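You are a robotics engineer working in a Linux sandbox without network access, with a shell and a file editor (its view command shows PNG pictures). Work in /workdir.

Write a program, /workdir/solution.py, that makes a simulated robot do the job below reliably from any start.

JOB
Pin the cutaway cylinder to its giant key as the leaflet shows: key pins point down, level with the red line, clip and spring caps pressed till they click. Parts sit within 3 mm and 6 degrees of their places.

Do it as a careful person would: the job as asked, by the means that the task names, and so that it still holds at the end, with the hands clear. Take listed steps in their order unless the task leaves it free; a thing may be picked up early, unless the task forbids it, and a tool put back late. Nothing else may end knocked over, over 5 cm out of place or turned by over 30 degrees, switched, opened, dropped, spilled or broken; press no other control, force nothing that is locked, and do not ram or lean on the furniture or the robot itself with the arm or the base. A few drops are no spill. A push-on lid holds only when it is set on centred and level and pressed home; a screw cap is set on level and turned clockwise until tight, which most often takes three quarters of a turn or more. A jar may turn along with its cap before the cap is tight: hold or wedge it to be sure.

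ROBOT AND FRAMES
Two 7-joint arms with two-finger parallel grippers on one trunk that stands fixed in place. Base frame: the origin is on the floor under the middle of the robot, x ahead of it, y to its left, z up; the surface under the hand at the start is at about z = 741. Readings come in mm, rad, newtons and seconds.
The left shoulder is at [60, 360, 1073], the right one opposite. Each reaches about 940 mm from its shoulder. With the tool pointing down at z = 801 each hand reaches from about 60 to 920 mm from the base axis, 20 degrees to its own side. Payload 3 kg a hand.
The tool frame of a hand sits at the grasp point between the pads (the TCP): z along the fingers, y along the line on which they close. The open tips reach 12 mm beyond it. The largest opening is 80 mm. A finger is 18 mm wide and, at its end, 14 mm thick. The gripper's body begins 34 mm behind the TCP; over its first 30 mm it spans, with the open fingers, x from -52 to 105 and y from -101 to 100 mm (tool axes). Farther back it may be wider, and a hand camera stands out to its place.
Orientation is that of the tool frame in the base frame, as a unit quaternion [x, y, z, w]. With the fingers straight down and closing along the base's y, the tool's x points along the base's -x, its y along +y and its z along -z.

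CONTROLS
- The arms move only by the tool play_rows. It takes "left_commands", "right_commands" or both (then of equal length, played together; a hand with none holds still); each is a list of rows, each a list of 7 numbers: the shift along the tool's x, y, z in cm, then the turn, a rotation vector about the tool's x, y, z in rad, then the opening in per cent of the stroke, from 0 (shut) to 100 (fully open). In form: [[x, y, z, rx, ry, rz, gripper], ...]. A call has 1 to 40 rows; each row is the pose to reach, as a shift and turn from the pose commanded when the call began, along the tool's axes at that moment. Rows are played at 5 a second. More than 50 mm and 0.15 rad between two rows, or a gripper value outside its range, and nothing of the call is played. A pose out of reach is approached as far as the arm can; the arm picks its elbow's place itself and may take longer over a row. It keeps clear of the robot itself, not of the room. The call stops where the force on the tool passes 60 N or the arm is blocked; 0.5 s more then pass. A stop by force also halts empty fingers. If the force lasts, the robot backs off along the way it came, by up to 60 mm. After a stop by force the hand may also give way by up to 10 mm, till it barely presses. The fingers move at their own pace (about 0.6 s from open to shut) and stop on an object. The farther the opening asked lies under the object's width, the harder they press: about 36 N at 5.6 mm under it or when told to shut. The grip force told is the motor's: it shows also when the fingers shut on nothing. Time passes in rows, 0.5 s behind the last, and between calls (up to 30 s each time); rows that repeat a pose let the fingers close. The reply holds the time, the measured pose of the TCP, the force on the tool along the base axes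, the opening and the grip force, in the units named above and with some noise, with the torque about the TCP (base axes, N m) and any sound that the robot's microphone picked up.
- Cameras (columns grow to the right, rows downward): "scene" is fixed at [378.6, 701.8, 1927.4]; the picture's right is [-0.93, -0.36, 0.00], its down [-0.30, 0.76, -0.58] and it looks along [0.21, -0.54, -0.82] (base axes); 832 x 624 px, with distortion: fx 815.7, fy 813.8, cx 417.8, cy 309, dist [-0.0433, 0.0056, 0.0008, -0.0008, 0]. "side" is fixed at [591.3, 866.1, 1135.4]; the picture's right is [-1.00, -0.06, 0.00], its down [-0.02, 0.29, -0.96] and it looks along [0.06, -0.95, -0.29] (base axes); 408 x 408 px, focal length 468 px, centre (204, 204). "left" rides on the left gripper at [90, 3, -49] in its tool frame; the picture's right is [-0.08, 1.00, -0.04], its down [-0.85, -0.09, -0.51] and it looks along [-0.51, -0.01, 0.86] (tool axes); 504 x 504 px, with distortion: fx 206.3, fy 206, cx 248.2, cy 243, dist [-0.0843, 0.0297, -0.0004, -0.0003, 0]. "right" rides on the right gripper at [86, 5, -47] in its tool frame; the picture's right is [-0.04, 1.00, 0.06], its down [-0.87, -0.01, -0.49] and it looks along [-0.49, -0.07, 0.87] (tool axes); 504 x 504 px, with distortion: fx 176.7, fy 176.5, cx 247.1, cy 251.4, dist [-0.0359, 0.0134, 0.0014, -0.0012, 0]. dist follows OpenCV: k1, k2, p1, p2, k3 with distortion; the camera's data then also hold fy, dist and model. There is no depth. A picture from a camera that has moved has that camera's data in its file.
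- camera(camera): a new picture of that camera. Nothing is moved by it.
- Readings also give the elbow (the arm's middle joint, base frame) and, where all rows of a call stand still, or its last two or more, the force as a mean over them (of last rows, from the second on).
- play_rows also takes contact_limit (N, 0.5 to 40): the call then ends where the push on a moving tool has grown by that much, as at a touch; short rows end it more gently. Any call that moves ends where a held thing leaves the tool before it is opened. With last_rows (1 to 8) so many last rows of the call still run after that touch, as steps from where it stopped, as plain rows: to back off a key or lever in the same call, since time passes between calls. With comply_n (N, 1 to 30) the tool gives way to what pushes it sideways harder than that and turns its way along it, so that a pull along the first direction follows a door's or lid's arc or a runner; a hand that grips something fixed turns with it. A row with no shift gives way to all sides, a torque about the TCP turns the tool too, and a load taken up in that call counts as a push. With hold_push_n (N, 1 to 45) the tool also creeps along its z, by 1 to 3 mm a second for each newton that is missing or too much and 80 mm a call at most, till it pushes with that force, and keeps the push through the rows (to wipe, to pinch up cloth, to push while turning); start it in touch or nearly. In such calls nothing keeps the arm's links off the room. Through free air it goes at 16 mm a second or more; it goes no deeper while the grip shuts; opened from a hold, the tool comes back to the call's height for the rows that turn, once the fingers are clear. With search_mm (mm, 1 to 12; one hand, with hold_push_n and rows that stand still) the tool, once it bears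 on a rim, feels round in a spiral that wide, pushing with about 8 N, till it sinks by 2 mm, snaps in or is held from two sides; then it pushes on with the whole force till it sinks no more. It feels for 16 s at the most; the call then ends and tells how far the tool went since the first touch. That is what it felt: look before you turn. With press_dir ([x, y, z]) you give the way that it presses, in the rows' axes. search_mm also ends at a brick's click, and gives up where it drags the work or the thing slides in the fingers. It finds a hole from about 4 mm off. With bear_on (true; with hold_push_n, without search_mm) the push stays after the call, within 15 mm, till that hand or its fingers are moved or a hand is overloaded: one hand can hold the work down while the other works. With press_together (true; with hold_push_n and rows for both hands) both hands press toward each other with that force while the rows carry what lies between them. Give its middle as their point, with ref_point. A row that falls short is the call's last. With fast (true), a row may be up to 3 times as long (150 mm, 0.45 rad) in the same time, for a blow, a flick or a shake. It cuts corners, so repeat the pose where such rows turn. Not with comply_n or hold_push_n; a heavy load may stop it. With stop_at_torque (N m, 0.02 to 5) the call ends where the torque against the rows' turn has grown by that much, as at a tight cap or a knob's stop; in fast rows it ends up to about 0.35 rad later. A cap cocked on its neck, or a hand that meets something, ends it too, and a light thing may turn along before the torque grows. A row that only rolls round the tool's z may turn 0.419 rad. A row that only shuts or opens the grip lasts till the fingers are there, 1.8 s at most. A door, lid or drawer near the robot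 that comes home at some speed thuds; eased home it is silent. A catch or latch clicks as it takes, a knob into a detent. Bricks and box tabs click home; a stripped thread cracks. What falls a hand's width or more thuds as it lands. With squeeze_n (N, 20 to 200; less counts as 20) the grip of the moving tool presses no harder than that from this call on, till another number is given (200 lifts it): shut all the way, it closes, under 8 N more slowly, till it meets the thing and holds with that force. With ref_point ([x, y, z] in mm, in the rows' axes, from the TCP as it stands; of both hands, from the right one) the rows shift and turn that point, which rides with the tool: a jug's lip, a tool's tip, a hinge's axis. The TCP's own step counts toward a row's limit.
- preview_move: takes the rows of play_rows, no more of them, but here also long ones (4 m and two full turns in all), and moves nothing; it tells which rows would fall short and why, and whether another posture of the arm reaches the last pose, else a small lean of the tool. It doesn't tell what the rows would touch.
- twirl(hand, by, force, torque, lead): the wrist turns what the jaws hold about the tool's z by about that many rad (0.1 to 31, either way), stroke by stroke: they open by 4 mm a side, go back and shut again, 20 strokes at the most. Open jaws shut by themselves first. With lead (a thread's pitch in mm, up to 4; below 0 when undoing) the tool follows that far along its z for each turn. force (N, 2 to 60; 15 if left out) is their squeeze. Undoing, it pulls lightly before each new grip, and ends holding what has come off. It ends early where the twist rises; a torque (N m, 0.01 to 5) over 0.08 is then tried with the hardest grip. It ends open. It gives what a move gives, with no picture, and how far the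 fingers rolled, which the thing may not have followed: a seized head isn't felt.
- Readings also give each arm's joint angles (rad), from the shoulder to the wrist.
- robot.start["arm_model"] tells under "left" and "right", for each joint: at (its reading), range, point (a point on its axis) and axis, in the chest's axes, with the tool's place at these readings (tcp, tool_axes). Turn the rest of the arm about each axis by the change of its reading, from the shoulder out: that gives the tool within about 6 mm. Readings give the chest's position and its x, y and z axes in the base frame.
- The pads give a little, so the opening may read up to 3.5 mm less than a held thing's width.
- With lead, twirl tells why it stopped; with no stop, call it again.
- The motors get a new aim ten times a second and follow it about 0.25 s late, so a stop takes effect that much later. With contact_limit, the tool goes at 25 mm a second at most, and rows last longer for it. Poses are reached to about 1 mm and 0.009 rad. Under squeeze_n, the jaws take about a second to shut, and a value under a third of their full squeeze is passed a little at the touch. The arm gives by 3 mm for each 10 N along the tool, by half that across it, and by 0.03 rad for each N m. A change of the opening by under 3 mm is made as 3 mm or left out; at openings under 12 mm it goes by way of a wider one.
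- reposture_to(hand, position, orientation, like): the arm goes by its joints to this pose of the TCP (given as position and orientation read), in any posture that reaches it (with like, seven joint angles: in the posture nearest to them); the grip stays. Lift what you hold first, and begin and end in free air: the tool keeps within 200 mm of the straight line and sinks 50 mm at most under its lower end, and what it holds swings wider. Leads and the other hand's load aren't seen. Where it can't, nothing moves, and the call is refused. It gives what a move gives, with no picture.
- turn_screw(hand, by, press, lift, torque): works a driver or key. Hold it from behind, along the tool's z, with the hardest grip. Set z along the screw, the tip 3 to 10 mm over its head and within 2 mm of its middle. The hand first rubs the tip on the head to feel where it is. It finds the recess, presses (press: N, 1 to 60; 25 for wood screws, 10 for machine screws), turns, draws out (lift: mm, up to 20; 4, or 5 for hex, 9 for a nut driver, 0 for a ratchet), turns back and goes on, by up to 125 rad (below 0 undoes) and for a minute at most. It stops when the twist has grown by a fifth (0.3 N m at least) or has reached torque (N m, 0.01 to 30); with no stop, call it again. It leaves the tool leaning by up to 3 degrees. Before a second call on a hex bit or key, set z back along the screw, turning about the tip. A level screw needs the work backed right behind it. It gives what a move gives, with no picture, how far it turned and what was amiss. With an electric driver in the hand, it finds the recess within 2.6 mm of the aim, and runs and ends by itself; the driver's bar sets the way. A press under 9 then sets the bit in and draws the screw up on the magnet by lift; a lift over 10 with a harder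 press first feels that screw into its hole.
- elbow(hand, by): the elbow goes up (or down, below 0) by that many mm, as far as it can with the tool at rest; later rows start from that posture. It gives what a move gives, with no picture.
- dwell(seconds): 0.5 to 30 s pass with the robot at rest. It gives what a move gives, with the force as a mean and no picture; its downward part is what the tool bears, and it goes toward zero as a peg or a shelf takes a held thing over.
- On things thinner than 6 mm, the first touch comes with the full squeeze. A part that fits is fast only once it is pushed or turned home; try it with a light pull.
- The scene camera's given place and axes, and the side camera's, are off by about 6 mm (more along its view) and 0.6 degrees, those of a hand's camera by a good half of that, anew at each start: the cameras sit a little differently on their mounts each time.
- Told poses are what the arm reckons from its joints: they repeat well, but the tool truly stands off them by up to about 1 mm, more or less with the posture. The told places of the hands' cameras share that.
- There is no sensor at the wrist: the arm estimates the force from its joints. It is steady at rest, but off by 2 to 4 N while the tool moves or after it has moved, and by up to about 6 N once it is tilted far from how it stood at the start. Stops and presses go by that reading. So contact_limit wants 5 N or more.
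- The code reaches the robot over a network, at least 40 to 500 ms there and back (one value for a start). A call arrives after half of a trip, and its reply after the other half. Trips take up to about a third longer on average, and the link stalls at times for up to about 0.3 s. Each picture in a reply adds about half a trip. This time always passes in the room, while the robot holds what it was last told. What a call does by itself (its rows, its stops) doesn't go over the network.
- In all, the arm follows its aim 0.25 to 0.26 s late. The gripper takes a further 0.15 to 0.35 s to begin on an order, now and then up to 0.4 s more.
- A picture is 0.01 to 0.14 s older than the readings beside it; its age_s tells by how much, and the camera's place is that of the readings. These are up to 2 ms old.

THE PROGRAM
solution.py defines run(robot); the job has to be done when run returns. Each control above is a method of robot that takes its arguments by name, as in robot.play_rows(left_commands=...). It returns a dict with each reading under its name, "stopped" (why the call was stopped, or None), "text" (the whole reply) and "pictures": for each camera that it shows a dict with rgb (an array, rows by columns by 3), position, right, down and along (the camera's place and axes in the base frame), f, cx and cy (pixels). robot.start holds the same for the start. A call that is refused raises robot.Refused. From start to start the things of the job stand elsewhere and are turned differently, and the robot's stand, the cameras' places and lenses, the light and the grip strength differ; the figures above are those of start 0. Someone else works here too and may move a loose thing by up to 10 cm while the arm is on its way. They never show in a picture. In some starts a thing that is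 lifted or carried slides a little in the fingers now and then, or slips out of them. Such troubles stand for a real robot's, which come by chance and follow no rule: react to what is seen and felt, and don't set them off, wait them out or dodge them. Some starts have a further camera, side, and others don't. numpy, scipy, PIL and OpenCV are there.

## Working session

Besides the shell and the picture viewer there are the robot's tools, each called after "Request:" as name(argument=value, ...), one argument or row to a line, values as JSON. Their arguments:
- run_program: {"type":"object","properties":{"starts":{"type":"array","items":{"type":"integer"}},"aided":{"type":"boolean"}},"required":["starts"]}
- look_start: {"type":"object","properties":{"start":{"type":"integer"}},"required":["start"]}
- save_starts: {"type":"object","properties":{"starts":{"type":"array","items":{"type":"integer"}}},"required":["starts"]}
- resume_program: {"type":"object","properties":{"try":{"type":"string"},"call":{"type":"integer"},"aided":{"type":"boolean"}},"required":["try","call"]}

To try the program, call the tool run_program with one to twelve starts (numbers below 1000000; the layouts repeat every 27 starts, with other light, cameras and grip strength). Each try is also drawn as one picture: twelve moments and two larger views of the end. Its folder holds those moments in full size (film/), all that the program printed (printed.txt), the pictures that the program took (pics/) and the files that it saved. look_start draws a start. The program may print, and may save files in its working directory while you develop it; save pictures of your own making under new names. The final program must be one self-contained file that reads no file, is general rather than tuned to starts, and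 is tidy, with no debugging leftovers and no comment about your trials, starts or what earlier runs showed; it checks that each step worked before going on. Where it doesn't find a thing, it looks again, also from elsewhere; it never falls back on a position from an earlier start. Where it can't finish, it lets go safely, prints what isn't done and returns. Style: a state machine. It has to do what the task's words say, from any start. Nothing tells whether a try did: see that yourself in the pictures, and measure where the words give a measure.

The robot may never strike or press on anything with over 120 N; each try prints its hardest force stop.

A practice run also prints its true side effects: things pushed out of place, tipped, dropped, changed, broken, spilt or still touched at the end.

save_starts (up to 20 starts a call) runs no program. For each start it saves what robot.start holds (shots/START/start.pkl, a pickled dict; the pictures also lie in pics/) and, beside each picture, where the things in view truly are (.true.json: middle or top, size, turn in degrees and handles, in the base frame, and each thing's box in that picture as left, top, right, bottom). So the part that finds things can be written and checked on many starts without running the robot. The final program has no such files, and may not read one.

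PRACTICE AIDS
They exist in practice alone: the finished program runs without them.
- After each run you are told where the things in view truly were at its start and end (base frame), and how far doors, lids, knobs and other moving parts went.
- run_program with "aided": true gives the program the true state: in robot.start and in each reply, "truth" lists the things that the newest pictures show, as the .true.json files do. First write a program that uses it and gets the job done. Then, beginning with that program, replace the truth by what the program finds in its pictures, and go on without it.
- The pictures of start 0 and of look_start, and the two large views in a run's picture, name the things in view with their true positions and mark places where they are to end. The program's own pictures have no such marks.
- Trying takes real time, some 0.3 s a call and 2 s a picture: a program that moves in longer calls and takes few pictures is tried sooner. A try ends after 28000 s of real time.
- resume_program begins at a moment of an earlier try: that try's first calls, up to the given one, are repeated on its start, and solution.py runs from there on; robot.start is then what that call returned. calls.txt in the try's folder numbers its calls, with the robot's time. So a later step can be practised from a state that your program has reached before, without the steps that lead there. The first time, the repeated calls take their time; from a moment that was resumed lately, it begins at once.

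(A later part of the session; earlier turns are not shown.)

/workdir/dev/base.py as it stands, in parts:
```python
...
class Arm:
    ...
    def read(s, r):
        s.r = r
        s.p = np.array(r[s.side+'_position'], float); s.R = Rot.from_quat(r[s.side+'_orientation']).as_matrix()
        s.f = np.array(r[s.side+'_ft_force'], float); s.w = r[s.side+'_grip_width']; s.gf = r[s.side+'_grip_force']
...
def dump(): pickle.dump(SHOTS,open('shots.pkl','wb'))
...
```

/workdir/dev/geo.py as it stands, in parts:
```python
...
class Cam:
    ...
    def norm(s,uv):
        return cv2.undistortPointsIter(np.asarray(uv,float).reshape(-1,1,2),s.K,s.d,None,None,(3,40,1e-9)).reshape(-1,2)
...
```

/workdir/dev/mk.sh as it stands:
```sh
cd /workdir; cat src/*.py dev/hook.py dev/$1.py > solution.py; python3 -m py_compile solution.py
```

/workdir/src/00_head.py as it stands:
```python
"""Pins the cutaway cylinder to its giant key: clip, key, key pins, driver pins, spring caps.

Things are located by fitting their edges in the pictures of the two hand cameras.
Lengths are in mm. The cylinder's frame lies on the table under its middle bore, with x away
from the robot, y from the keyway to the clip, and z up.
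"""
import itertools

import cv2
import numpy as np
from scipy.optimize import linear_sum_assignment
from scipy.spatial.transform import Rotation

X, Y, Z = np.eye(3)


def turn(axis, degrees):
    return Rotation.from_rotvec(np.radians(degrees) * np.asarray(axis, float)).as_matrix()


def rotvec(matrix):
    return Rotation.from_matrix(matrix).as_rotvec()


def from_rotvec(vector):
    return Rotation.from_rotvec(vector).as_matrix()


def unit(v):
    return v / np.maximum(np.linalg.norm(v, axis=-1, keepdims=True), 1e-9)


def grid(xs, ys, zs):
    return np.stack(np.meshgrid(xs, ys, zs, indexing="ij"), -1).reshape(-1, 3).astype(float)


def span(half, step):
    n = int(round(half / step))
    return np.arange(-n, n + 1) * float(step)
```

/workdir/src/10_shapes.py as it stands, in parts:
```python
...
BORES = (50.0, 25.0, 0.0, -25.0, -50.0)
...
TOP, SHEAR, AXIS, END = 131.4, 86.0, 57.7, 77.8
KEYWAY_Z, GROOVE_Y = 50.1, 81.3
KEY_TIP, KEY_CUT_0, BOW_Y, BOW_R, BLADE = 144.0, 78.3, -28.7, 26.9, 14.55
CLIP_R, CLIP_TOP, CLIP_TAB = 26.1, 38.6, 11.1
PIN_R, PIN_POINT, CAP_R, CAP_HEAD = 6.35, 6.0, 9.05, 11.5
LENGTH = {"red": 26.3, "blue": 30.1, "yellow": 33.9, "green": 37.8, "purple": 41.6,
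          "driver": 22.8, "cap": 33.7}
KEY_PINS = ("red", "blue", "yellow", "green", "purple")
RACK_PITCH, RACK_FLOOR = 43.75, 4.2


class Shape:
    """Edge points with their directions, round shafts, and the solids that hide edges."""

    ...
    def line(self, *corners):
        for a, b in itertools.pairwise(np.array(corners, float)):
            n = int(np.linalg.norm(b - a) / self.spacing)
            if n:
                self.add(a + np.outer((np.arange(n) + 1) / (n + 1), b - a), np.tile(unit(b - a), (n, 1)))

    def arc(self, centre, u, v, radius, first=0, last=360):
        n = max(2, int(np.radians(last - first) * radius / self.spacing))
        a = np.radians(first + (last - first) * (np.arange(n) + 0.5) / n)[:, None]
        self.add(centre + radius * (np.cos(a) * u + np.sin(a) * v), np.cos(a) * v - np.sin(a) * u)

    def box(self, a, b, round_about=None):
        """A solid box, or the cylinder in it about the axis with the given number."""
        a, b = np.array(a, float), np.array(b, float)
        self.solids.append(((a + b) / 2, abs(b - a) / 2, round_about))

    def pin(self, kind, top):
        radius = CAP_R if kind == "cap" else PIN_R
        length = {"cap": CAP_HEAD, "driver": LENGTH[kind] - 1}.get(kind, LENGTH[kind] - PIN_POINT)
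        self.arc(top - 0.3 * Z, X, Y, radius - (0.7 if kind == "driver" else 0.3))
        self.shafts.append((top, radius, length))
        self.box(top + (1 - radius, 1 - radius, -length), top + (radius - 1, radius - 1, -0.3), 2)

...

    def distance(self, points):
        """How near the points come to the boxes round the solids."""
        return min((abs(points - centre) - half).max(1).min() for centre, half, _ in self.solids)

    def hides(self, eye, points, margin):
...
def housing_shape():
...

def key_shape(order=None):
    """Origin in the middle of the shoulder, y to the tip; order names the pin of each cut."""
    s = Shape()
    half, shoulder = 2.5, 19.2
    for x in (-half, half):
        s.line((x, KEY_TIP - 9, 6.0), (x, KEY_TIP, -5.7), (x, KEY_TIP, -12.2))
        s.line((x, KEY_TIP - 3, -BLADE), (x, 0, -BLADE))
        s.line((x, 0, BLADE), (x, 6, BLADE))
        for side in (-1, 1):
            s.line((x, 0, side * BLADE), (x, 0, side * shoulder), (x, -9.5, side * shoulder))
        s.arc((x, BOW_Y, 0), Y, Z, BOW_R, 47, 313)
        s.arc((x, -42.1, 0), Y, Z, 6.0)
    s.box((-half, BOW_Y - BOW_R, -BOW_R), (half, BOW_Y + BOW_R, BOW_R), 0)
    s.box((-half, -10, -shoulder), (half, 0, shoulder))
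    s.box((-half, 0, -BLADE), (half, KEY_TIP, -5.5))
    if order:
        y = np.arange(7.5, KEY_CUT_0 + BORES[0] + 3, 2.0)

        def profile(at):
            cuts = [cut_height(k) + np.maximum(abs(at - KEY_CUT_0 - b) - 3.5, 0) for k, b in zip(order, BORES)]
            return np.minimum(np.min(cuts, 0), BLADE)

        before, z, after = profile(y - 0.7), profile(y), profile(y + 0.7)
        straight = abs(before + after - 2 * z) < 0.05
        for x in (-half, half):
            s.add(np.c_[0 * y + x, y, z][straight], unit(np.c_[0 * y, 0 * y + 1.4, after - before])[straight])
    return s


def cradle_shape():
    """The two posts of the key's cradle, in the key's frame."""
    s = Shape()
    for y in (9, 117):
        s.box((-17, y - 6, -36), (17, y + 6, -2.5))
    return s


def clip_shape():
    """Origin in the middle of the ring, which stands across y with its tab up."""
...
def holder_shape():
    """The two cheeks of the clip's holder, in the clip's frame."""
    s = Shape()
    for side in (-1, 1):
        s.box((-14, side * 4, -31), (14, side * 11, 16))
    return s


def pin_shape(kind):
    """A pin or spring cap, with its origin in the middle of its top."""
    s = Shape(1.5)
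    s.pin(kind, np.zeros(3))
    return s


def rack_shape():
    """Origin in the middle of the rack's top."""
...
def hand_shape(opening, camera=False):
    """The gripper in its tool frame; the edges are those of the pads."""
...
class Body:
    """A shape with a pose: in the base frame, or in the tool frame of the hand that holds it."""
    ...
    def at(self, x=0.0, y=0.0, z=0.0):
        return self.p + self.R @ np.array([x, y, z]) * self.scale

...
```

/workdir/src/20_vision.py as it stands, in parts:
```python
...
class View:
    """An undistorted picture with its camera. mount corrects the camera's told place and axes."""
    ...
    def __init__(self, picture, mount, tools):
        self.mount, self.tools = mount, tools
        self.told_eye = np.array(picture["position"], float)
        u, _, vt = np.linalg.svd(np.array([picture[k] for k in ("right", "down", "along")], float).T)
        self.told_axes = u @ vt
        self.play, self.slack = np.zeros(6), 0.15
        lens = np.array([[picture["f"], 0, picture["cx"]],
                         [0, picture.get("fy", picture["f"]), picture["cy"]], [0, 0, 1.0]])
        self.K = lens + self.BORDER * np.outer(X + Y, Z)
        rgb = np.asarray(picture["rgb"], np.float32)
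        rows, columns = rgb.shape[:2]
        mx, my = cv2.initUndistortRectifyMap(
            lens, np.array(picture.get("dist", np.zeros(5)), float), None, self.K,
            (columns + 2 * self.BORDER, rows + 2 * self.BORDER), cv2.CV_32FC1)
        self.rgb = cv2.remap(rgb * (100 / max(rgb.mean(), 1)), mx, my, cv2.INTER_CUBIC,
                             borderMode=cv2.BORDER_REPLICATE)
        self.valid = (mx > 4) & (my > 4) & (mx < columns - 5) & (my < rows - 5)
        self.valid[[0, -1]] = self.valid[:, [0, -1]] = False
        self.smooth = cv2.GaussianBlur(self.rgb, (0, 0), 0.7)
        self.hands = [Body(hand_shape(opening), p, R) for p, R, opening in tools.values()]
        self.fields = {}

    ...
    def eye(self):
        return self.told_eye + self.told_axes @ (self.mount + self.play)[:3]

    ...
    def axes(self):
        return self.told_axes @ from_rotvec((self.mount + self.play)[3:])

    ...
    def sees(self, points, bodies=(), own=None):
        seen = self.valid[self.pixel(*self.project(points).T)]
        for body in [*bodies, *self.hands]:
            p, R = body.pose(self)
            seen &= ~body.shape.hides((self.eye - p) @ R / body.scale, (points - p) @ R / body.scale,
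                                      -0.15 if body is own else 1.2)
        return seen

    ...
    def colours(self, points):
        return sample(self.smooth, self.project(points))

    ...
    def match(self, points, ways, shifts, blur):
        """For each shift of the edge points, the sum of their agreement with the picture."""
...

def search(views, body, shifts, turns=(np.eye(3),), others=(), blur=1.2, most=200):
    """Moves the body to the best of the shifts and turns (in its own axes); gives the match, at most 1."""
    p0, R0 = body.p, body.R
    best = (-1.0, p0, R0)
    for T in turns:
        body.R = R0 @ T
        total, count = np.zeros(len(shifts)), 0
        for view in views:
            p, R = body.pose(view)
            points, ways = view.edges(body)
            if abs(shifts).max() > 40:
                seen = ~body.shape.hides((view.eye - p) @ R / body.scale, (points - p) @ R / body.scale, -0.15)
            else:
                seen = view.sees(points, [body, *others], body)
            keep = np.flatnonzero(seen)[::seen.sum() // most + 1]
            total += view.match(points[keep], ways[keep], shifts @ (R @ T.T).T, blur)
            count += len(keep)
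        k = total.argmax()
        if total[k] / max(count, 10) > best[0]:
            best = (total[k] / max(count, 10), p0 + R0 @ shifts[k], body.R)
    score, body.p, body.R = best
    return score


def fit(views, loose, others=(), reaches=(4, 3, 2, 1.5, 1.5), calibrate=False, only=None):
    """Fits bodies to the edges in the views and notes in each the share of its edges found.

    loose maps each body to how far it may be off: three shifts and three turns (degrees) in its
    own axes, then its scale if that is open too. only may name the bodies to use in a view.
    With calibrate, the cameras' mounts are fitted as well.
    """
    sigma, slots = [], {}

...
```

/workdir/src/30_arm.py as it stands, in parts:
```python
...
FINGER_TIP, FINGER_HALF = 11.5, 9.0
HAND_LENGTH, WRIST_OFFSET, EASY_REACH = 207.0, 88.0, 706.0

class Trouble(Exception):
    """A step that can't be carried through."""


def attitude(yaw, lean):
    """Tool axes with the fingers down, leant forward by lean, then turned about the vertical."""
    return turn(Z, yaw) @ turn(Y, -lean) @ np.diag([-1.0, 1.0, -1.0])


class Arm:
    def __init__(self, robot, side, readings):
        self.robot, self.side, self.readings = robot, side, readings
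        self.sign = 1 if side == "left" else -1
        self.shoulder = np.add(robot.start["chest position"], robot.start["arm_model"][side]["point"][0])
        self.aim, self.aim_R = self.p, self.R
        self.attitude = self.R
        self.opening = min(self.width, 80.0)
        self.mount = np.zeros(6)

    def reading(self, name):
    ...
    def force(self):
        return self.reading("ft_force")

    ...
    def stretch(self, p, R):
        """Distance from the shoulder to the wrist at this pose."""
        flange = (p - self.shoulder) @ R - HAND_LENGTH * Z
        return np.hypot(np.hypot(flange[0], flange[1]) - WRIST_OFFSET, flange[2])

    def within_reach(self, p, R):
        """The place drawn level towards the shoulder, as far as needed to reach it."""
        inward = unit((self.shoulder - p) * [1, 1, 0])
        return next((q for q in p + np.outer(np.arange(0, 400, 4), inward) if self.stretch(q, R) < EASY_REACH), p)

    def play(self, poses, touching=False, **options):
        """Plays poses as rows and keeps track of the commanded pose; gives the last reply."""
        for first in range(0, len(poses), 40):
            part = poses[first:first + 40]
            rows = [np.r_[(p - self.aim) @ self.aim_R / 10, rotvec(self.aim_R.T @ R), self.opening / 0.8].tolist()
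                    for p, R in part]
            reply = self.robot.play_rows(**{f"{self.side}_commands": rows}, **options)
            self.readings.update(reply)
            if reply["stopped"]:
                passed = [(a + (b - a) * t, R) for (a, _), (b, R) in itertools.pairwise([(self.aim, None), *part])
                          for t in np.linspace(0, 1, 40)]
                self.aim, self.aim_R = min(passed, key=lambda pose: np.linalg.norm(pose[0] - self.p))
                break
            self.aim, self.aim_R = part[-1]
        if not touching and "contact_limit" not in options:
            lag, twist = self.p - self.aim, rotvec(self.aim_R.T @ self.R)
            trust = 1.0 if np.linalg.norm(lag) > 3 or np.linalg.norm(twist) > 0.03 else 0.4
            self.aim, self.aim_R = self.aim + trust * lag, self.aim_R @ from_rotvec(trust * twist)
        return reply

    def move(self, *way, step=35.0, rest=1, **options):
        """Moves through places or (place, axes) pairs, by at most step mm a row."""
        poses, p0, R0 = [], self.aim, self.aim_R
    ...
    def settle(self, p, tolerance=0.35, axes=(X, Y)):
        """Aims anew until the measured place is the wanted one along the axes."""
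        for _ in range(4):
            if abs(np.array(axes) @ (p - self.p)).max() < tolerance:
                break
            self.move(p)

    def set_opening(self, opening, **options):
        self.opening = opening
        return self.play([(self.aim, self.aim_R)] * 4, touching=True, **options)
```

View /workdir/v/m.png

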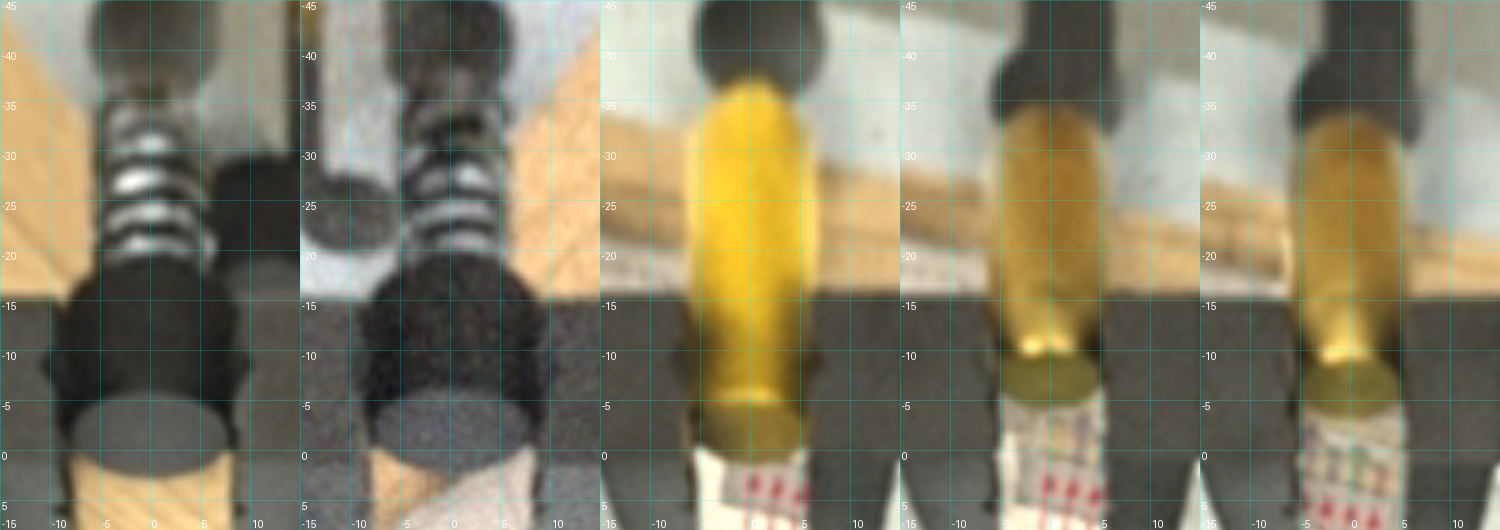

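```bash
cd /workdir && python3 - <<'EOF'
import re
p='src/10_shapes.py'; s=open(p).read()
i=s.index('    def pin(self, kind, top):'); j=s.index('    def distance(self')
s=s[:i]+'''    def shaft(self, top, length, radius, end_radius=None):
        self.shafts.append((top, length, radius, end_radius or radius))
        core = (end_radius or radius) - 1
        self.box(top + (-core, -core, -length), top + (core, core, -0.3), 2)

    def pin(self, kind, top):
        length = LENGTH[kind]
        if kind == "cap":
            self.arc(top - 0.3 * Z, X, Y, CAP_R - 0.3)
            self.shaft(top, CAP_HEAD, CAP_R)
            self.shaft(top - CAP_HEAD * Z, length - CAP_HEAD, SPRING_R)
        elif kind == "driver":
            self.arc(top - 0.3 * Z, X, Y, PIN_R - 0.7)
            self.arc(top - (length - 0.3) * Z, X, Y, PIN_R - 0.7)
            self.shaft(top, length - 0.3, PIN_R)
        else:
            self.arc(top - 0.3 * Z, X, Y, PIN_R - 0.3)
            self.shaft(top, length - PIN_POINT, PIN_R)
            self.shaft(top - (length - PIN_POINT) * Z, PIN_POINT, PIN_R, 1.5)

    def edges(self, eye):
        points, ways = [self.points], [self.ways]
        for top, length, radius, end_radius in self.shafts:
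            shares, (x, y, _) = np.arange(1.5, length - 0.9, self.spacing) / length, eye - top
            off = np.arccos(min(1.0, radius / np.hypot(x, y)))
            for a in np.arctan2(y, x) + np.array([off, -off]):
                out = np.array([np.cos(a), np.sin(a), 0])
                side = (end_radius - radius) * out - length * Z
                points.append(top + radius * out + np.outer(shares, side))
                ways.append(np.tile(unit(side), (len(shares), 1)))
        return np.vstack(points), np.vstack(ways)

'''+s[j:]
s=s.replace('RACK_PITCH, RACK_FLOOR = 43.75, 4.2\n','''RACK_PITCH, RACK_FLOOR = 43.75, 4.2
TINT = {"red": (0.56, 0.23, 0.21), "blue": (0.25, 0.30, 0.45), "yellow": (0.49, 0.39, 0.12),
        "green": (0.27, 0.45, 0.28), "purple": (0.35, 0.255, 0.395), "driver": (0.455, 0.37, 0.175),
        "cap": (0.35, 0.335, 0.315)}
''')
open(p,'w').write(s)

p='src/20_vision.py'; s=open(p).read()
i=s.index('def search('); j=s.index('def fit(')
s=s[:i]+'''def matches(views, body, shifts, others=(), blur=1.2, most=200):
    """How well the body's edges agree with the views (at most 1), for each shift in its own axes."""
    total, count = np.zeros(len(shifts)), 0
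    for view in views:
        p, R = body.pose(view)
        points, ways = view.edges(body)
        if abs(shifts).max() > 40:
            seen = ~body.shape.hides((view.eye - p) @ R / body.scale, (points - p) @ R / body.scale, -0.15)
        else:
            seen = view.sees(points, [body, *others], body)
        keep = np.flatnonzero(seen)[::seen.sum() // most + 1]
        total += view.match(points[keep], ways[keep], shifts @ R.T, blur)
        count += len(keep)
    return total / max(count, 10)


def search(views, body, shifts, turns=(np.eye(3),), others=(), blur=1.2, most=200):
    """Moves the body to the best of the shifts and turns (in its own axes); gives the match."""
    p0, R0 = body.p, body.R
    best = (-1.0, p0, R0)
    for T in turns:
        body.R = R0 @ T
        scores = matches(views, body, shifts @ T, others, blur, most)
        if scores.max() > best[0]:
            best = (scores.max(), p0 + R0 @ shifts[scores.argmax()], body.R)
    score, body.p, body.R = best
    return score


def off_colour(views, points, kind):
    """How far the colour at the points is from that of this kind of part."""
    colour = np.maximum(np.median(np.vstack([view.colours(points) for view in views]), 0), 1)
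    return np.linalg.norm(colour / colour.sum() - TINT[kind])


'''+s[j:]
open(p,'w').write(s)

p='src/30_arm.py'; s=open(p).read()
s=s.replace('''class Trouble(Exception):
    """A step that can't be carried through."""
''','''class Slipped(Exception):
    """The held part has left the fingers."""
''')
s=s.replace('''class Arm:
''','''def low_corner(R):
    """From the TCP to the lowest edge of the fingertips."""
    return R @ [FINGER_HALF if R[2, 0] <= 0 else -FINGER_HALF, 0, FINGER_TIP]


class Arm:
''')
s=s.replace("        self.mount = np.zeros(6)\n","        self.holding = False\n        self.mount = np.zeros(6)\n")
s=s.replace('''self.aim_R @ from_rotvec(trust * twist)
        return reply''','''self.aim_R @ from_rotvec(trust * twist)
        if self.holding and self.width < 2:
            self.holding = False
            raise Slipped
        return reply''')
i=s.index('    def set_opening')
s=s[:i]+'''    def set_opening(self, opening):
        self.opening, self.holding = opening, False
        self.play([(self.aim, self.aim_R)] * 4, touching=True)

    def grip(self, thickness):
        """Shuts the fingers; tells whether they hold something of that thickness."""
        self.set_opening(0)
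        self.holding = max(thickness - 4.5, 2) < self.width < thickness + 1.5
        return self.holding
'''
s=s.replace('''            self.readings.update(reply)
''','''            self.readings.update(reply)
            self.clicked |= bool(re.search(r"heard:.*(snap|click)", reply["text"]))
''').replace("        self.holding = False\n        self.mount","        self.holding = self.clicked = False\n        self.mount")
open(p,'w').write(s)
p='src/00_head.py'; s=open(p).read()
s=s.replace("import itertools\n","import itertools\nimport re\nfrom collections import Counter\n")
open(p,'w').write(s)
EOF
cat > src/40_job.py <<'EOF'


# ---------------------------------------------------------------- the bench

TRAVEL_HEIGHT = 205.0


class Bench:
    """The two arms, the cylinder as each of them sees it, and what stands around it."""

    def __init__(self, robot):
        self.robot = robot
        readings = dict(robot.start)
        self.left, self.right = Arm(robot, "left", readings), Arm(robot, "right", readings)
        self.arms = {"left": self.left, "right": self.right}
        self.housing = {}
        self.fixtures, self.parts = [], []

    def other(self, arm):
        return self.right if arm is self.left else self.left

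    def look(self, arm):
        picture = self.robot.camera(camera=arm.side)["pictures"][arm.side]
        return View(picture, arm.mount, {a.side: (a.p, a.R, a.width) for a in self.arms.values()})

    def look_from(self, arm, place, yaw, lean):
        """Takes a picture with the open hand at a pose given in the cylinder's frame."""
        H = self.housing[arm]
        R = attitude(H.yaw + yaw, lean)
        arm.opening = 80
        arm.move((arm.within_reach(H.p + H.R @ place, R), R))
        return self.look(arm)

    def travel(self, arm, p, R):
        """Goes up, across above everything, and down to the pose."""
        height = max(self.housing[arm].p[2] + TRAVEL_HEIGHT, p[2])
        arm.move(np.r_[arm.aim[:2], max(height, arm.aim[2])], (np.r_[p[:2], height], R), p)

    def park(self, arm):
        place = np.array([560.0, arm.sign * 360, 990])
        if np.linalg.norm(arm.p - place) > 10:
            arm.move(np.r_[arm.aim[:2], max(arm.aim[2], 950)], (place, attitude(0, 15)), step=45)

    def clearance(self, p, R, opening, ignore=None):
        """How near the hand at this pose comes to anything that stands on the table."""
        bodies = [self.housing[self.left], *self.fixtures, *(q.body for q in self.parts if q is not ignore)]
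        points = np.vstack([b.p + b.scale * b.shape.points @ b.R.T for b in bodies])
        return hand_shape(opening, camera=True).distance((points - p) @ R)

    def find_housing(self, arm):
        for place, yaw in (((640, 20, 990), 0), ((600, 120, 1020), -20), ((600, -80, 1020), 20)):
            arm.move((np.multiply(place, (1, arm.sign, 1)), attitude(arm.sign * yaw, 10)))
            self.housing[arm] = H = Body(housing_shape(), [750, 0, 741])
            shifts, turns = grid(span(120, 3), span(180, 3), span(12, 12)), [turn(Z, a) for a in span(16, 4)]
            if note("housing", search([self.look(arm)], H, shifts, turns, most=100)) > 0.4 and self.calibrate(arm):
                return True
        return False

    def calibrate(self, arm):
        """Fits the cylinder and the camera's mount together, to five views and the finger pads."""
        k, H = arm.sign, self.housing[arm]
        views = [self.look_from(arm, (x, k * y, z), -k * yaw, lean) for x, y, z, yaw, lean in (
            (-25, 20, 185, -20, 12), (-65, 0, 135, 0, 35), (-20, -25, 180, 15, 12),
            (-5, 70, 180, 50, 8), (-10, 135, 135, 75, 25))]
        mean = View({**views[-1].picture, "rgb": np.mean([v.picture["rgb"] for v in views], 0)}, arm.mount, {})
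        pads = Body(hand_shape(arm.width), arm.p, arm.R)
        arm.mount[:] = 0
        search([mean], pads, grid(span(10, 1), span(10, 1), span(10, 1)))
        arm.mount[:3], pads.p = (arm.p - pads.p) @ mean.axes, arm.p
        search(views, H, grid(span(16, 2), span(10, 2), span(16, 2)), [turn(Z, a) for a in span(4.5, 1.5)],
               blur=2.0, most=120)
        fit([*views, mean], {H: (10, 10, 10, 0, 0, 3, 0.04), pads: (0,) * 6}, reaches=(6, 4, 3, 2, 1.5, 1.5),
            calibrate=True, only={mean: [pads], **{v: [H] for v in views}})
        note("calib", (H.p, H.yaw, H.scale, H.support, pads.support, arm.mount[:3]))
        return H.support > 0.55 and pads.support > 0.5 and abs(H.scale - 1) < 0.1

    def find_rack(self, arm, x, y, height):
        """Looks for a rack round that place; gives it, the views, and how like each kind its five parts are."""
        H = self.housing[arm]
        for back, up, side, wide in ((18, 100, 35, 10), (-10, 125, 55, 40), (-20, 150, 25, 110)):
            views = [self.look_from(arm, (x + back, y + k * side, up), -k * 12, 12 if x < 50 else 18)
                     for k in (arm.sign, -arm.sign)]
            rack = Body(rack_shape(), H.p + H.R @ [x, y, height * H.scale], H.R, H.scale)
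            search(views, rack, grid(span(wide, 1), span(wide, 1), [0]), [turn(Z, a) for a in span(wide / 10, 1)])
            shifts, bodies = grid(span(4, 0.5), span(6, 0.5), [0]), {}
            for slot, kind in itertools.product(range(5), LENGTH):
                top = rack.at(0, (slot - 2) * RACK_PITCH, RACK_FLOOR - height + LENGTH[kind])
                bodies[slot, kind] = Body(pin_shape(kind), top, rack.R, rack.scale)
            scores = np.array([matches(views, b, shifts, [rack]) for b in bodies.values()])
            shift = shifts[scores.reshape(5, len(LENGTH), -1).max(1).sum(0).argmax()]
            face = grid(span(3, 1.5), span(3, 1.5), [0, -2]) + rack.R @ shift
            likeness = (scores[:, abs(shifts - shift).max(1) < 1.6].max(1)
                        - [2 * off_colour(views, b.p + face, kind) for (_, kind), b in bodies.items()]).reshape(5, -1)
            if np.median(note("rack", likeness.max(1))) > 0.33:
                rack.p = rack.p + rack.R @ shift
                return rack, views, likeness
        return None


# ---------------------------------------------------------------- the parts

class Part:
    """A part of the kit. Its methods are the states of its fitting; each tells whether it worked."""

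    def __init__(self, bench, name, arm, body):
        self.bench, self.name, self.arm, self.body = bench, name, arm, body
        self.held = None

    @property
    def H(self):
        return self.bench.housing[self.arm]

    @property
    def watcher(self):
        return self.bench.other(self.arm)

    def close_on(self, p, R, opening, thickness):
        """Comes down on the part and grips it; backs off open if the fingers don't find it."""
        arm = self.arm
        arm.opening = opening
        arm.move((p + 40 * Z, R), rest=2)
        arm.move(p + 12 * Z, step=10, rest=0)
        arm.move(p, step=4, contact_limit=12)
        if np.linalg.norm(arm.p - p) < 2.5:
            arm.settle(p, 0.45, (X, Y, Z))
            if arm.grip(thickness * self.body.scale):
                self.held = Body(self.body.shape, (self.body.p - arm.p) @ R * [1, 0, 1], R.T @ self.body.R,
                                 self.body.scale, arm.side)
                return True
            arm.set_opening(opening)
        arm.move(p + 45 * Z, step=10)
        return False

    def gauge(self, place, yaw, lean, across):
        """Measures with both cameras how the part sits in the fingers, which close along its axis across.

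        Gives the cylinder as these pictures show it, or None if they don't show the part.
        """
        views = [self.bench.look_from(self.watcher, place, yaw, lean), self.bench.look(self.arm)]
        views[0].slack = 1.5
        H, held = Body(self.H.shape, self.H.p, self.H.R, self.H.scale), self.held
        placed = [q.body for q in self.bench.parts if q is not self]
        before = held.p, held.R
        fit(views, {H: (0.4, 0.4, 0.4, 0, 0, 0.1), held: (*(1.5 - 1.4 * across), *(0.05 + 2 * across))}, placed)
        note("gauge", (held.support, H.support, (H.p - self.H.p) @ H.R, (held.p - before[0]) @ before[1],
                       np.degrees(rotvec(before[1].T @ held.R))))
        return H

    def push_home(self, top, R):
        """Presses with the shut fingertips till the part clicks; top is where its top belongs."""
        arm, home = self.arm, top - low_corner(R)
        arm.opening = 0
        arm.move((np.r_[home[:2], arm.aim[2]], R), home + 14 * Z, step=15, rest=2)
        arm.move(home + 5 * Z, step=3, contact_limit=10)
        for _ in range(6):
            arm.move(arm.aim - 7 * Z + arm.force * [0.15, 0.15, 0], step=1, rest=2, touching=True)
            if (arm.clicked and arm.force[2] > 12) or arm.force[2] > 46 or arm.p[2] < home[2] - 4:
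                break
        proud = note("proud", (arm.p[2] - home[2], arm.force))[0]
        arm.move(home + 25 * Z, step=10)
        return arm.clicked and abs(proud) < 2.8

    def seek(self):
        for x, y in ((-60, 250), (-60, 0), (100, 250), (100, 0), (-200, 100)):
            self.bench.look_from(self.arm, (x, self.arm.sign * y, 230), 0, 0)
        return False

    def press(self):
        return True


class Clip(Part):
    HOME = (111, 220, 30.6)

    def __init__(self, bench):
        H = bench.housing[bench.left]
        super().__init__(bench, "clip", bench.left, Body(clip_shape(), H.p + H.R @ self.HOME, H.R, H.scale))
        self.holder = Body(holder_shape(), self.body.p, H.R, H.scale)
        bench.fixtures.append(self.holder)

    def locate(self):
        self.bench.park(self.watcher)
        views = [self.bench.look_from(self.arm, *pose) for pose in (((80, 190, 125), 10, 20), ((80, 255, 115), -50, 30))]
        score = search(views, self.body, grid(span(10, 1), span(10, 1), span(4, 1)), others=[self.holder])
        fit(views, {self.body: (3, 3, 3, 0.3, 2, 0.3)}, [self.holder])
        note("clip", (score, self.body.support, (self.body.p - self.H.p) @ self.H.R))
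        return score > 0.35 and self.body.support > 0.4

    def pick(self):
        R = attitude(self.body.yaw, 30)
        p = self.body.at(-6.5, 0, 23.3) - R @ [-FINGER_HALF, 0, FINGER_TIP]
        if not self.close_on(p, R, 24, 5.2):
            return False
        self.arm.move(p + 45 * Z, step=8)
        return True

    def pose(self, y, height, yaw=0):
        R = turn(Z, yaw) @ self.H.R @ self.held.R.T
        return self.H.at(0, y, AXIS + height) - R @ self.held.p, R

    def align(self):
        self.bench.travel(self.arm, *self.pose(GROOVE_Y, 112, -60))
        seen = self.gauge((-120, GROOVE_Y - 65, 135), 30, 33, Y)
        self.bench.park(self.watcher)
        return seen is not None

    def insert(self):
        arm = self.arm
        arm.clicked = False
        arm.move(self.pose(115, 112), self.pose(110, 52), self.pose(GROOVE_Y + 4, 48), step=20)
        for aside in (0.2, 0.9, -0.5, 1.6, -1.2):
            arm.move(self.pose(GROOVE_Y + aside, 48), step=3)
            arm.settle(self.pose(GROOVE_Y + aside, 48)[0])
            arm.move(self.pose(GROOVE_Y + aside, 22), step=3, contact_limit=6)
            if note("clip height", arm.p[2] - self.pose(GROOVE_Y, 0)[0][2]) < 32:
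                arm.set_opening(16)
                arm.move(arm.aim - 40 * arm.R @ Z)
                return True
        arm.move(self.pose(110, 52))
        return False

    def press(self):
        R = attitude(self.H.yaw - 90, 15)
        edge = R @ [-FINGER_HALF, 0, FINGER_TIP]
        top = self.H.at(0, END + 1.2, AXIS + CLIP_TOP)
        self.arm.opening = 0
        self.arm.move((top - edge + 42 * Z + 15 * self.H.R @ Y, R))
        return self.push_home(top - edge + low_corner(R), R)

    def check(self):
        H = self.H
        self.arm.move(self.arm.aim + 25 * H.R @ Y)
        view = self.bench.look_from(self.arm, (-15, 135, 125), -75, 22)
        self.body.p, self.body.R = H.at(0, GROOVE_Y, AXIS), H.R
        fit([view], {self.body: (1, 0.1, 1, 0, 5, 0)}, [H])
        note("clip seat", (self.body.support, (self.body.p - H.p) @ H.R, np.degrees(rotvec(H.R.T @ self.body.R))))
        return self.body.support > 0.35


class Key(Part):
    HOME = (-80, -314, 35.6)

    def __init__(self, bench):
        H = bench.housing[bench.right]
        super().__init__(bench, "key", bench.right, Body(key_shape(), H.p + H.R @ self.HOME, H.R, H.scale))
        self.cradle = Body(cradle_shape(), self.body.p, H.R, H.scale)
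        bench.fixtures.append(self.cradle)
        self.cuts = None

    def locate(self):
        self.bench.park(self.watcher)
        views = [self.bench.look_from(self.arm, *pose) for pose in (
            ((-75, -250, 130), 0, 8), ((-130, -250, 80), 0, 38), ((-90, -320, 110), 15, 15))]
        key = self.body
        score = search(views, key, grid(span(10, 1), span(10, 1), span(4, 1)), others=[self.cradle])
        fit(views, {key: (3, 3, 3, 1, 0.3, 0.5)}, [self.cradle])
        note("key", (score, key.support, (key.p - self.H.p) @ self.H.R))
        if score < 0.3 or key.support < 0.45:
            return False
        if self.cuts is None:
            near = grid([0], span(1, 0.5), span(1, 0.5))
            scores = {cuts: matches(views, Body(key_shape(cuts, outline=False), key.p, key.R, key.scale), near).max()
                      for cuts in itertools.permutations(KEY_PINS)}
            self.cuts = max(scores, key=scores.get)
            note("cuts", (self.cuts, sorted(scores.values())[-2:]))
            key.shape = key_shape(self.cuts)
        return True

    def pick(self):
        p, R = self.body.at(0, -35, 4), attitude(self.body.yaw + 90, 30)
        self.arm.move((p + 70 * Z, R))
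        if not self.close_on(p, R, 30, 5.0):
            return False
        self.arm.move(p + 35 * Z, step=7)
        return True

    def pose(self, depth, aside=0.0, up=0.0):
        R = self.H.R @ self.held.R.T
        return self.H.at(aside, depth - END - KEY_TIP, KEYWAY_Z + up) - R @ self.held.p, R

    def depth(self):
        return (self.arm.p - self.pose(0)[0]) @ self.H.R @ Y / self.H.scale

    def align(self):
        self.arm.move(self.pose(-14, 0, 22), self.pose(-14, 0, 5), step=20)
        seen = self.gauge((-105, -100, 115), -22, 32, X)
        self.bench.park(self.watcher)
        return seen is not None

    def insert(self):
        arm = self.arm
        for aside in (0, 0.7, -0.7, 1.4, -1.4, 2.1, -2.1, 2.8, -2.8):
            arm.move(self.pose(-4, aside), step=4)
            arm.settle(self.pose(-4, aside)[0], axes=(X, Z))
            arm.move(self.pose(9, aside), step=1.5, contact_limit=7)
            if note("key depth", self.depth()) > 5:
                break
        else:
            return False
        for depth, limit in ((70, 12), (KEY_TIP + 6, 12), (KEY_TIP + 6, 25), (KEY_TIP + 8, 40)):
            arm.move(self.pose(depth), step=5, contact_limit=limit)
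            if note("key depth", self.depth()) > KEY_TIP - 1.8:
                arm.set_opening(24)
                arm.move(arm.aim - 60 * arm.R @ Z, step=15)
                return True
        arm.move(self.pose(-14), step=8)
        return False

    def check(self):
        H = self.H
        view = self.bench.look_from(self.arm, (-60, -100, 135), 10, 25)
        self.body.p, self.body.R = H.at(0, -END, KEYWAY_Z), H.R
        search([view], self.body, grid([0], np.arange(-12, 2, 0.5), span(1, 0.5)), others=[H])
        fit([view], {self.body: (0.1, 2, 1, 1, 0, 0)}, [H])
        gap = np.linalg.norm(self.body.p - H.at(0, -END, KEYWAY_Z))
        note("key seat", (self.body.support, (self.body.p - H.p) @ H.R / H.scale))
        return gap < 2.5


class Pin(Part):
    """A key pin, a driver pin or a spring cap."""

    FEELERS = ((0, 0), (-1, 0), (1, 0), (0, 1), (0, -1), (-1, 1), (1, -1), (1, 1), (-1, -1), (-2, 0), (2, 0))

    def __init__(self, bench, kind, arm, body, rack):
        name = {"cap": "spring cap", "driver": "driver pin"}.get(kind, f"{kind} key pin")
        super().__init__(bench, name, arm, body)
        self.kind, self.rack = kind, rack
        self.bore = self.mouth = self.grasp = None
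        self.thickness = 2 * (CAP_R if kind == "cap" else PIN_R)
        self.opening = self.thickness + 11

    def plan_grasp(self):
        """The least lean that reaches both the part and its bore, and a turn that clears its neighbours."""
        arm, H, top = self.arm, self.H, self.body.p
        bore = H.at(0, self.bore, TOP + 12)
        lean = next((a for a in range(3, 36) if max(arm.stretch(bore, attitude(H.yaw - arm.sign * 60, a - 3)),
                                                    arm.stretch(top, attitude(H.yaw, a))) < EASY_REACH), 36)
        p = top - Z * (min(9, top[2] - self.rack.p[2] - 0.3) + low_corner(attitude(0, lean))[2])

        def merit(R):
            return min(self.bench.clearance(p, R, self.opening, self), 4) - 9 * (arm.stretch(p, R) > EASY_REACH + 3)

        R = max((attitude(self.rack.yaw - arm.sign * a, lean) for a in (0, 13, -13, 35, 50, 60, 70)), key=merit)
        note("grasp", (lean, Body(None, p, R).yaw - H.yaw, merit(R)))
        return p, R

    def locate(self):
        self.bench.park(self.watcher)
        p, R = self.grasp = self.plan_grasp()
        self.arm.opening = 50
        for offset in ((0, 0, 50), (-15, 20 * self.arm.sign, 70)):
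            self.bench.travel(self.arm, p + offset, R)
            view = self.bench.look(self.arm)
            score = matches([view], self.body, grid(span(2, 0.5), span(2, 0.5), [0]), [self.rack]).max()
            if note("there", score) > 0.27:
                return True
        return False

    def pick(self):
        p, R = self.grasp
        self.body.R = turn(Z, Body(None, p, R).yaw)
        if not self.close_on(p, R, self.opening, self.thickness):
            return False
        self.arm.move(p + 28 * Z, step=6, rest=0)
        return True

    def pose(self, height, aside=(0, 0)):
        """The hand's pose that holds the part upright with its lower end this high over the bore."""
        upright = turn(Z, self.H.yaw - self.arm.sign * 60)
        R = upright @ self.held.R.T
        return self.mouth + upright @ [*aside, height] - R @ self.held.at(z=-LENGTH[self.kind]), R

    def align(self):
        k = self.arm.sign
        self.mouth = self.H.at(0, self.bore, TOP)
        self.bench.travel(self.arm, *self.pose(16))
        seen = self.gauge((-104, self.bore - k * 60, 125), k * 30, 35, Y)
        if seen:
            self.mouth = seen.at(0, self.bore, TOP)
        return seen is not None

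    def insert(self):
        arm = self.arm
        arm.clicked = False
        level, R = self.pose(0)
        deepest = self.mouth[2] + (5.5 if self.kind == "cap" else 1.5) - (level + low_corner(R))[2]
        entry = -5 - (PIN_POINT if self.kind in KEY_PINS else 0)
        for aside in self.FEELERS:
            arm.move(self.pose(2, aside), step=5)
            arm.settle(self.pose(2, aside)[0])
            arm.move(self.pose(entry, aside), step=1.5, contact_limit=10)
            if note("entry", (aside, (arm.p - level) @ R @ self.held.R))[1][2] < entry + 2.2:
                arm.move(self.pose(deepest, aside), step=4, contact_limit=12)
                note("deep", (arm.p[2] - level[2], deepest))
                arm.set_opening(arm.width + 7)
                arm.move(arm.aim + 30 * Z, step=10)
                return True
        return False

    def press(self):
        if self.kind != "cap":
            return True
        top = self.H.at(0, self.bore, TOP + CAP_HEAD)
        attitudes = [attitude(self.H.yaw - self.arm.sign * 60, lean) for lean in range(5, 40)]
        R = next((R for R in attitudes if self.arm.stretch(top - low_corner(R) - 30 * Z, R) < EASY_REACH), attitudes[-1])
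        return self.push_home(top, R)

    def check(self):
        H = self.H
        top = {"cap": TOP + CAP_HEAD, "driver": SHEAR + LENGTH["driver"]}.get(self.kind, SHEAR)
        self.body.p, self.body.R = H.at(0, self.bore, top), H.R
        view = self.bench.look(self.watcher)
        W = self.bench.housing[self.watcher]
        points = np.array([W.at(-6, self.bore + y, top - z) for y in (-1.5, 0, 1.5) for z in range(3, 11)])
        note("colour", off_colour([view], points, self.kind))
        return True


# ---------------------------------------------------------------- the job

# The racks' places in the kit, where each is looked for first: hand, x, y and height.
RACKS = (("left", -60, 248, 18), ("left", 25, 248, 14.6), ("right", 85, -271.5, 21.8))

# For each state, the next one when it has worked and when it has not.
STATES = {
    "survey": ("choose", "stop"),
    "choose": ("locate", "stop"),
    "locate": ("pick", "seek"),
    "seek": ("pick", "stop"),
    "pick": ("align", "locate"),
    "align": ("insert", "align"),
    "insert": ("press", "align"),
    "press": ("check", "press"),
    "check": ("choose", "stop"),
}
MOST_VISITS = 4


class Job:
    def __init__(self, robot):
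        self.bench = Bench(robot)
        self.part, self.done, self.visits = None, [], Counter()

    def survey(self):
        """Finds the cylinder and the racks, and tells the fifteen pins and caps apart."""
        bench, racks = self.bench, []
        for arm in (bench.right, bench.left):
            bench.park(bench.other(arm))
            if not bench.find_housing(arm):
                return False
            for side, *place in RACKS:
                if side == arm.side:
                    found = bench.find_rack(arm, *place)
                    if found is None:
                        return False
                    racks.append((arm, place[2], *found))
        wanted = [*KEY_PINS, *["driver", "cap"] * 5]
        likeness = np.vstack([rack[-1] for rack in racks])[:, [list(LENGTH).index(kind) for kind in wanted]]
        kinds = np.array(wanted)[linear_sum_assignment(-likeness)[1]].reshape(-1, 5).tolist()
        for (arm, height, rack, views, _), row in zip(racks, kinds):
            pins = Body(Shape(1.5), rack.p, rack.R, rack.scale)
            tops = [np.array([0, (i - 2) * RACK_PITCH, RACK_FLOOR - height + LENGTH[k]]) for i, k in enumerate(row)]
            for kind, top in zip(row, tops):
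                pins.shape.pin(kind, top)
            fit(views, {pins: (2, 2, 0.3, 0, 0, 0.5)}, [rack])
            rack.p, rack.R = pins.p, pins.R
            note("rack", (row, pins.support, (rack.p - bench.housing[arm].p) @ bench.housing[arm].R, rack.yaw - bench.housing[arm].yaw))
            bench.parts += [Pin(bench, kind, arm, Body(pin_shape(kind), rack.at(*top), rack.R, rack.scale), rack)
                            for kind, top in zip(row, tops)]
        self.clip, self.key = Clip(bench), Key(bench)
        bench.parts += [self.clip, self.key]
        return True

    def choose(self):
        """Takes the next part in the leaflet's order; False once all are in."""
        if self.part:
            self.done.append(self.part)
        self.visits.clear()
        waiting = [part for part in self.bench.parts if part not in self.done]
        pins = [part for part in waiting if isinstance(part, Pin)]
        pins.sort(key=lambda pin: {"driver": 1, "cap": 2}.get(pin.kind, 0))
        self.part = part = next((p for p in (self.clip, self.key, *pins) if p in waiting), None)
        if part in pins:
            if part.kind in KEY_PINS:
                part.bore = BORES[self.key.cuts.index(part.kind)]
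            else:
                taken = [p.bore for p in self.done if p.name == part.name]
                part.bore = max((y for y in BORES if y not in taken), key=lambda y: y * part.arm.sign)
        return part is not None

    def run(self):
        state = "survey"
        while state != "stop" and self.visits[state] < MOST_VISITS:
            self.visits[state] += 1
            action = getattr(self if state in ("survey", "choose") else self.part, state)
            try:
                state = STATES[state][0 if note_state(self, state, action) else 1]
            except Slipped:
                note("SLIPPED", state)
                state = "locate"
        self.finish()

    def finish(self):
        for arm in self.bench.arms.values():
            self.bench.park(arm)
        missing = [part.name for part in self.bench.parts if part not in self.done]
        print("Not done: " + ", ".join(missing) if missing else "All done")
EOF
python3 - <<'EOF'
p='/workdir/src/10_shapes.py'; s=open(p).read()
s=s.replace("def key_shape(order=None):","def key_shape(order=None, outline=True):").replace("    for x in (-half, half):\n        s.line((x, KEY_TIP - 9","    for x in (-half, half) if outline else ():\n        s.line((x, KEY_TIP - 9")
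s=s.replace("        s.box((-17, y - 6, -36), (17, y + 6, -2.5))\n","        s.box((-17, y - 6, -36), (17, y + 6, -2.5))\n        s.line((-17, y, -2.5), (17, y, -2.5))\n")
s=s.replace("        s.box((-14, side * 4, -31), (14, side * 11, 16))\n","        s.box((-14, side * 4, -31), (14, side * 11, 16))\n        s.line((-16, side * 11, 16), (16, side * 11, 16))\n")
open(p,'w').write(s)
p='/workdir/src/20_vision.py'; s=open(p).read()
s=s.replace("        self.mount, self.tools = mount, tools\n","        self.picture, self.mount, self.tools = picture, mount, tools\n")
open(p,'w').write(s)
EOF
cat > dev/hook.py <<'EOF'


import pickle
np.set_printoptions(precision=2, suppress=True, linewidth=200, legacy='1.25')
SHOTS = []
JOB = []
CALLS = [0]
def _fmt(v):
    if isinstance(v, (tuple, list)): return ' '.join(_fmt(x) for x in v)
    if isinstance(v, (float, np.floating)): return f'{v:.2f}'
    if isinstance(v, np.ndarray): return '[' + ' '.join(f'{x:.2f}' for x in v.ravel()) + ']'
    return str(v)
def note(label, value):
    print(label, _fmt(value)); return value
def note_state(job, state, action):
    JOB[:] = [job]
    if state == 'locate': print('=====', job.part.name, job.part.arm.side, getattr(job.part, 'bore', ''), 'call', CALLS[0], 'shot', len(SHOTS))
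    r = action()
    if not r and state != 'choose': print('FAILED', state, 'call', CALLS[0], 'shot', len(SHOTS))
    return r
_look = Bench.look
def _look2(self, arm):
    import sys
    v = _look(self, arm); CALLS[0] += 1
    f = sys._getframe(1); names = []
    while f and len(names) < 3:
        names.append(f.f_code.co_name); f = f.f_back
    part = JOB[0].part if JOB else None
    info = None
    if part is not None:
        info = dict(name=part.name, kind=getattr(part, 'kind', part.name), side=part.arm.side, bore=getattr(part, 'bore', None), body=(part.body.p.copy(), part.body.R.copy()),
                    held=part.held and (part.held.p.copy(), part.held.R.copy()))
    SHOTS.append({**v.picture, 'cam': arm.side, 'tools': v.tools, 'mount': arm.mount.copy(), 'tag': '/'.join(names), 'part': info,
                  'parts': [(getattr(q, 'kind', q.name), q.body.p.copy(), q.body.R.copy()) for q in self.parts if q is not part],
                  'H': {a.side: (h.p.copy(), h.R.copy(), h.scale) for a, h in self.housing.items()}})
    print('  shot', len(SHOTS) - 1, arm.side)
    return v
Bench.look = _look2
_play = Arm.play
def _play2(self, poses, **o):
    goal = poses[-1]
    try:
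        return _play(self, poses, **o)
    finally:
        r = self.readings; CALLS[0] += (len(poses) + 39) // 40
        extra = [l for l in r['text'].split('\n') if not l.startswith(('left_', 'right_', 'chest', 'clock', 'left joints', 'right joints', 'truth'))]
        extra = [l.replace("the force on the tool changed by as much as was asked; the commanded pose now lies on the row's line, as far along as the tool got", 'TOUCH') for l in extra]
        H = JOB[0].bench.housing.get(self) if JOB else None; loc = (self.p - H.p) @ H.R if H else self.p
        print(f"  [{r['clock']}] {self.side[0]} at", _fmt(loc), 'err', _fmt(self.p - goal[0]), _fmt(np.degrees(rotvec(self.R @ goal[1].T))), 'f', self.force, 'w', self.width, o.get('contact_limit', ''), *extra)
        odd = [l for l in extra if 'TOUCH' not in l and l != 'heard: snap']
        if odd or (not o and np.linalg.norm(self.p - goal[0]) > 3): print('ODD', self.side, _fmt(loc), _fmt(self.p - goal[0]), *odd)
Arm.play = _play2
def run(robot):
    import contextlib
    try:
        with open('log.txt', 'w', buffering=1) as f, contextlib.redirect_stdout(f):
            main(robot)
    finally:
        pickle.dump(SHOTS, open('shots.pkl', 'wb'))
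EOF
cat > dev/full.py <<'EOF'
def main(robot):
    Job(robot).run()
EOF
cat > dev/brief.sh <<'EOF'
grep -v '^  ' $1/log.txt | awk '{printf "%s%s", ($1=="====="?"\n":" | "), $0}'; echo
EOF
sh dev/mk.sh full; df -h /workdir | tail -1
```

```text
/dev/vda        252G  2.0G   80G   3% /
```

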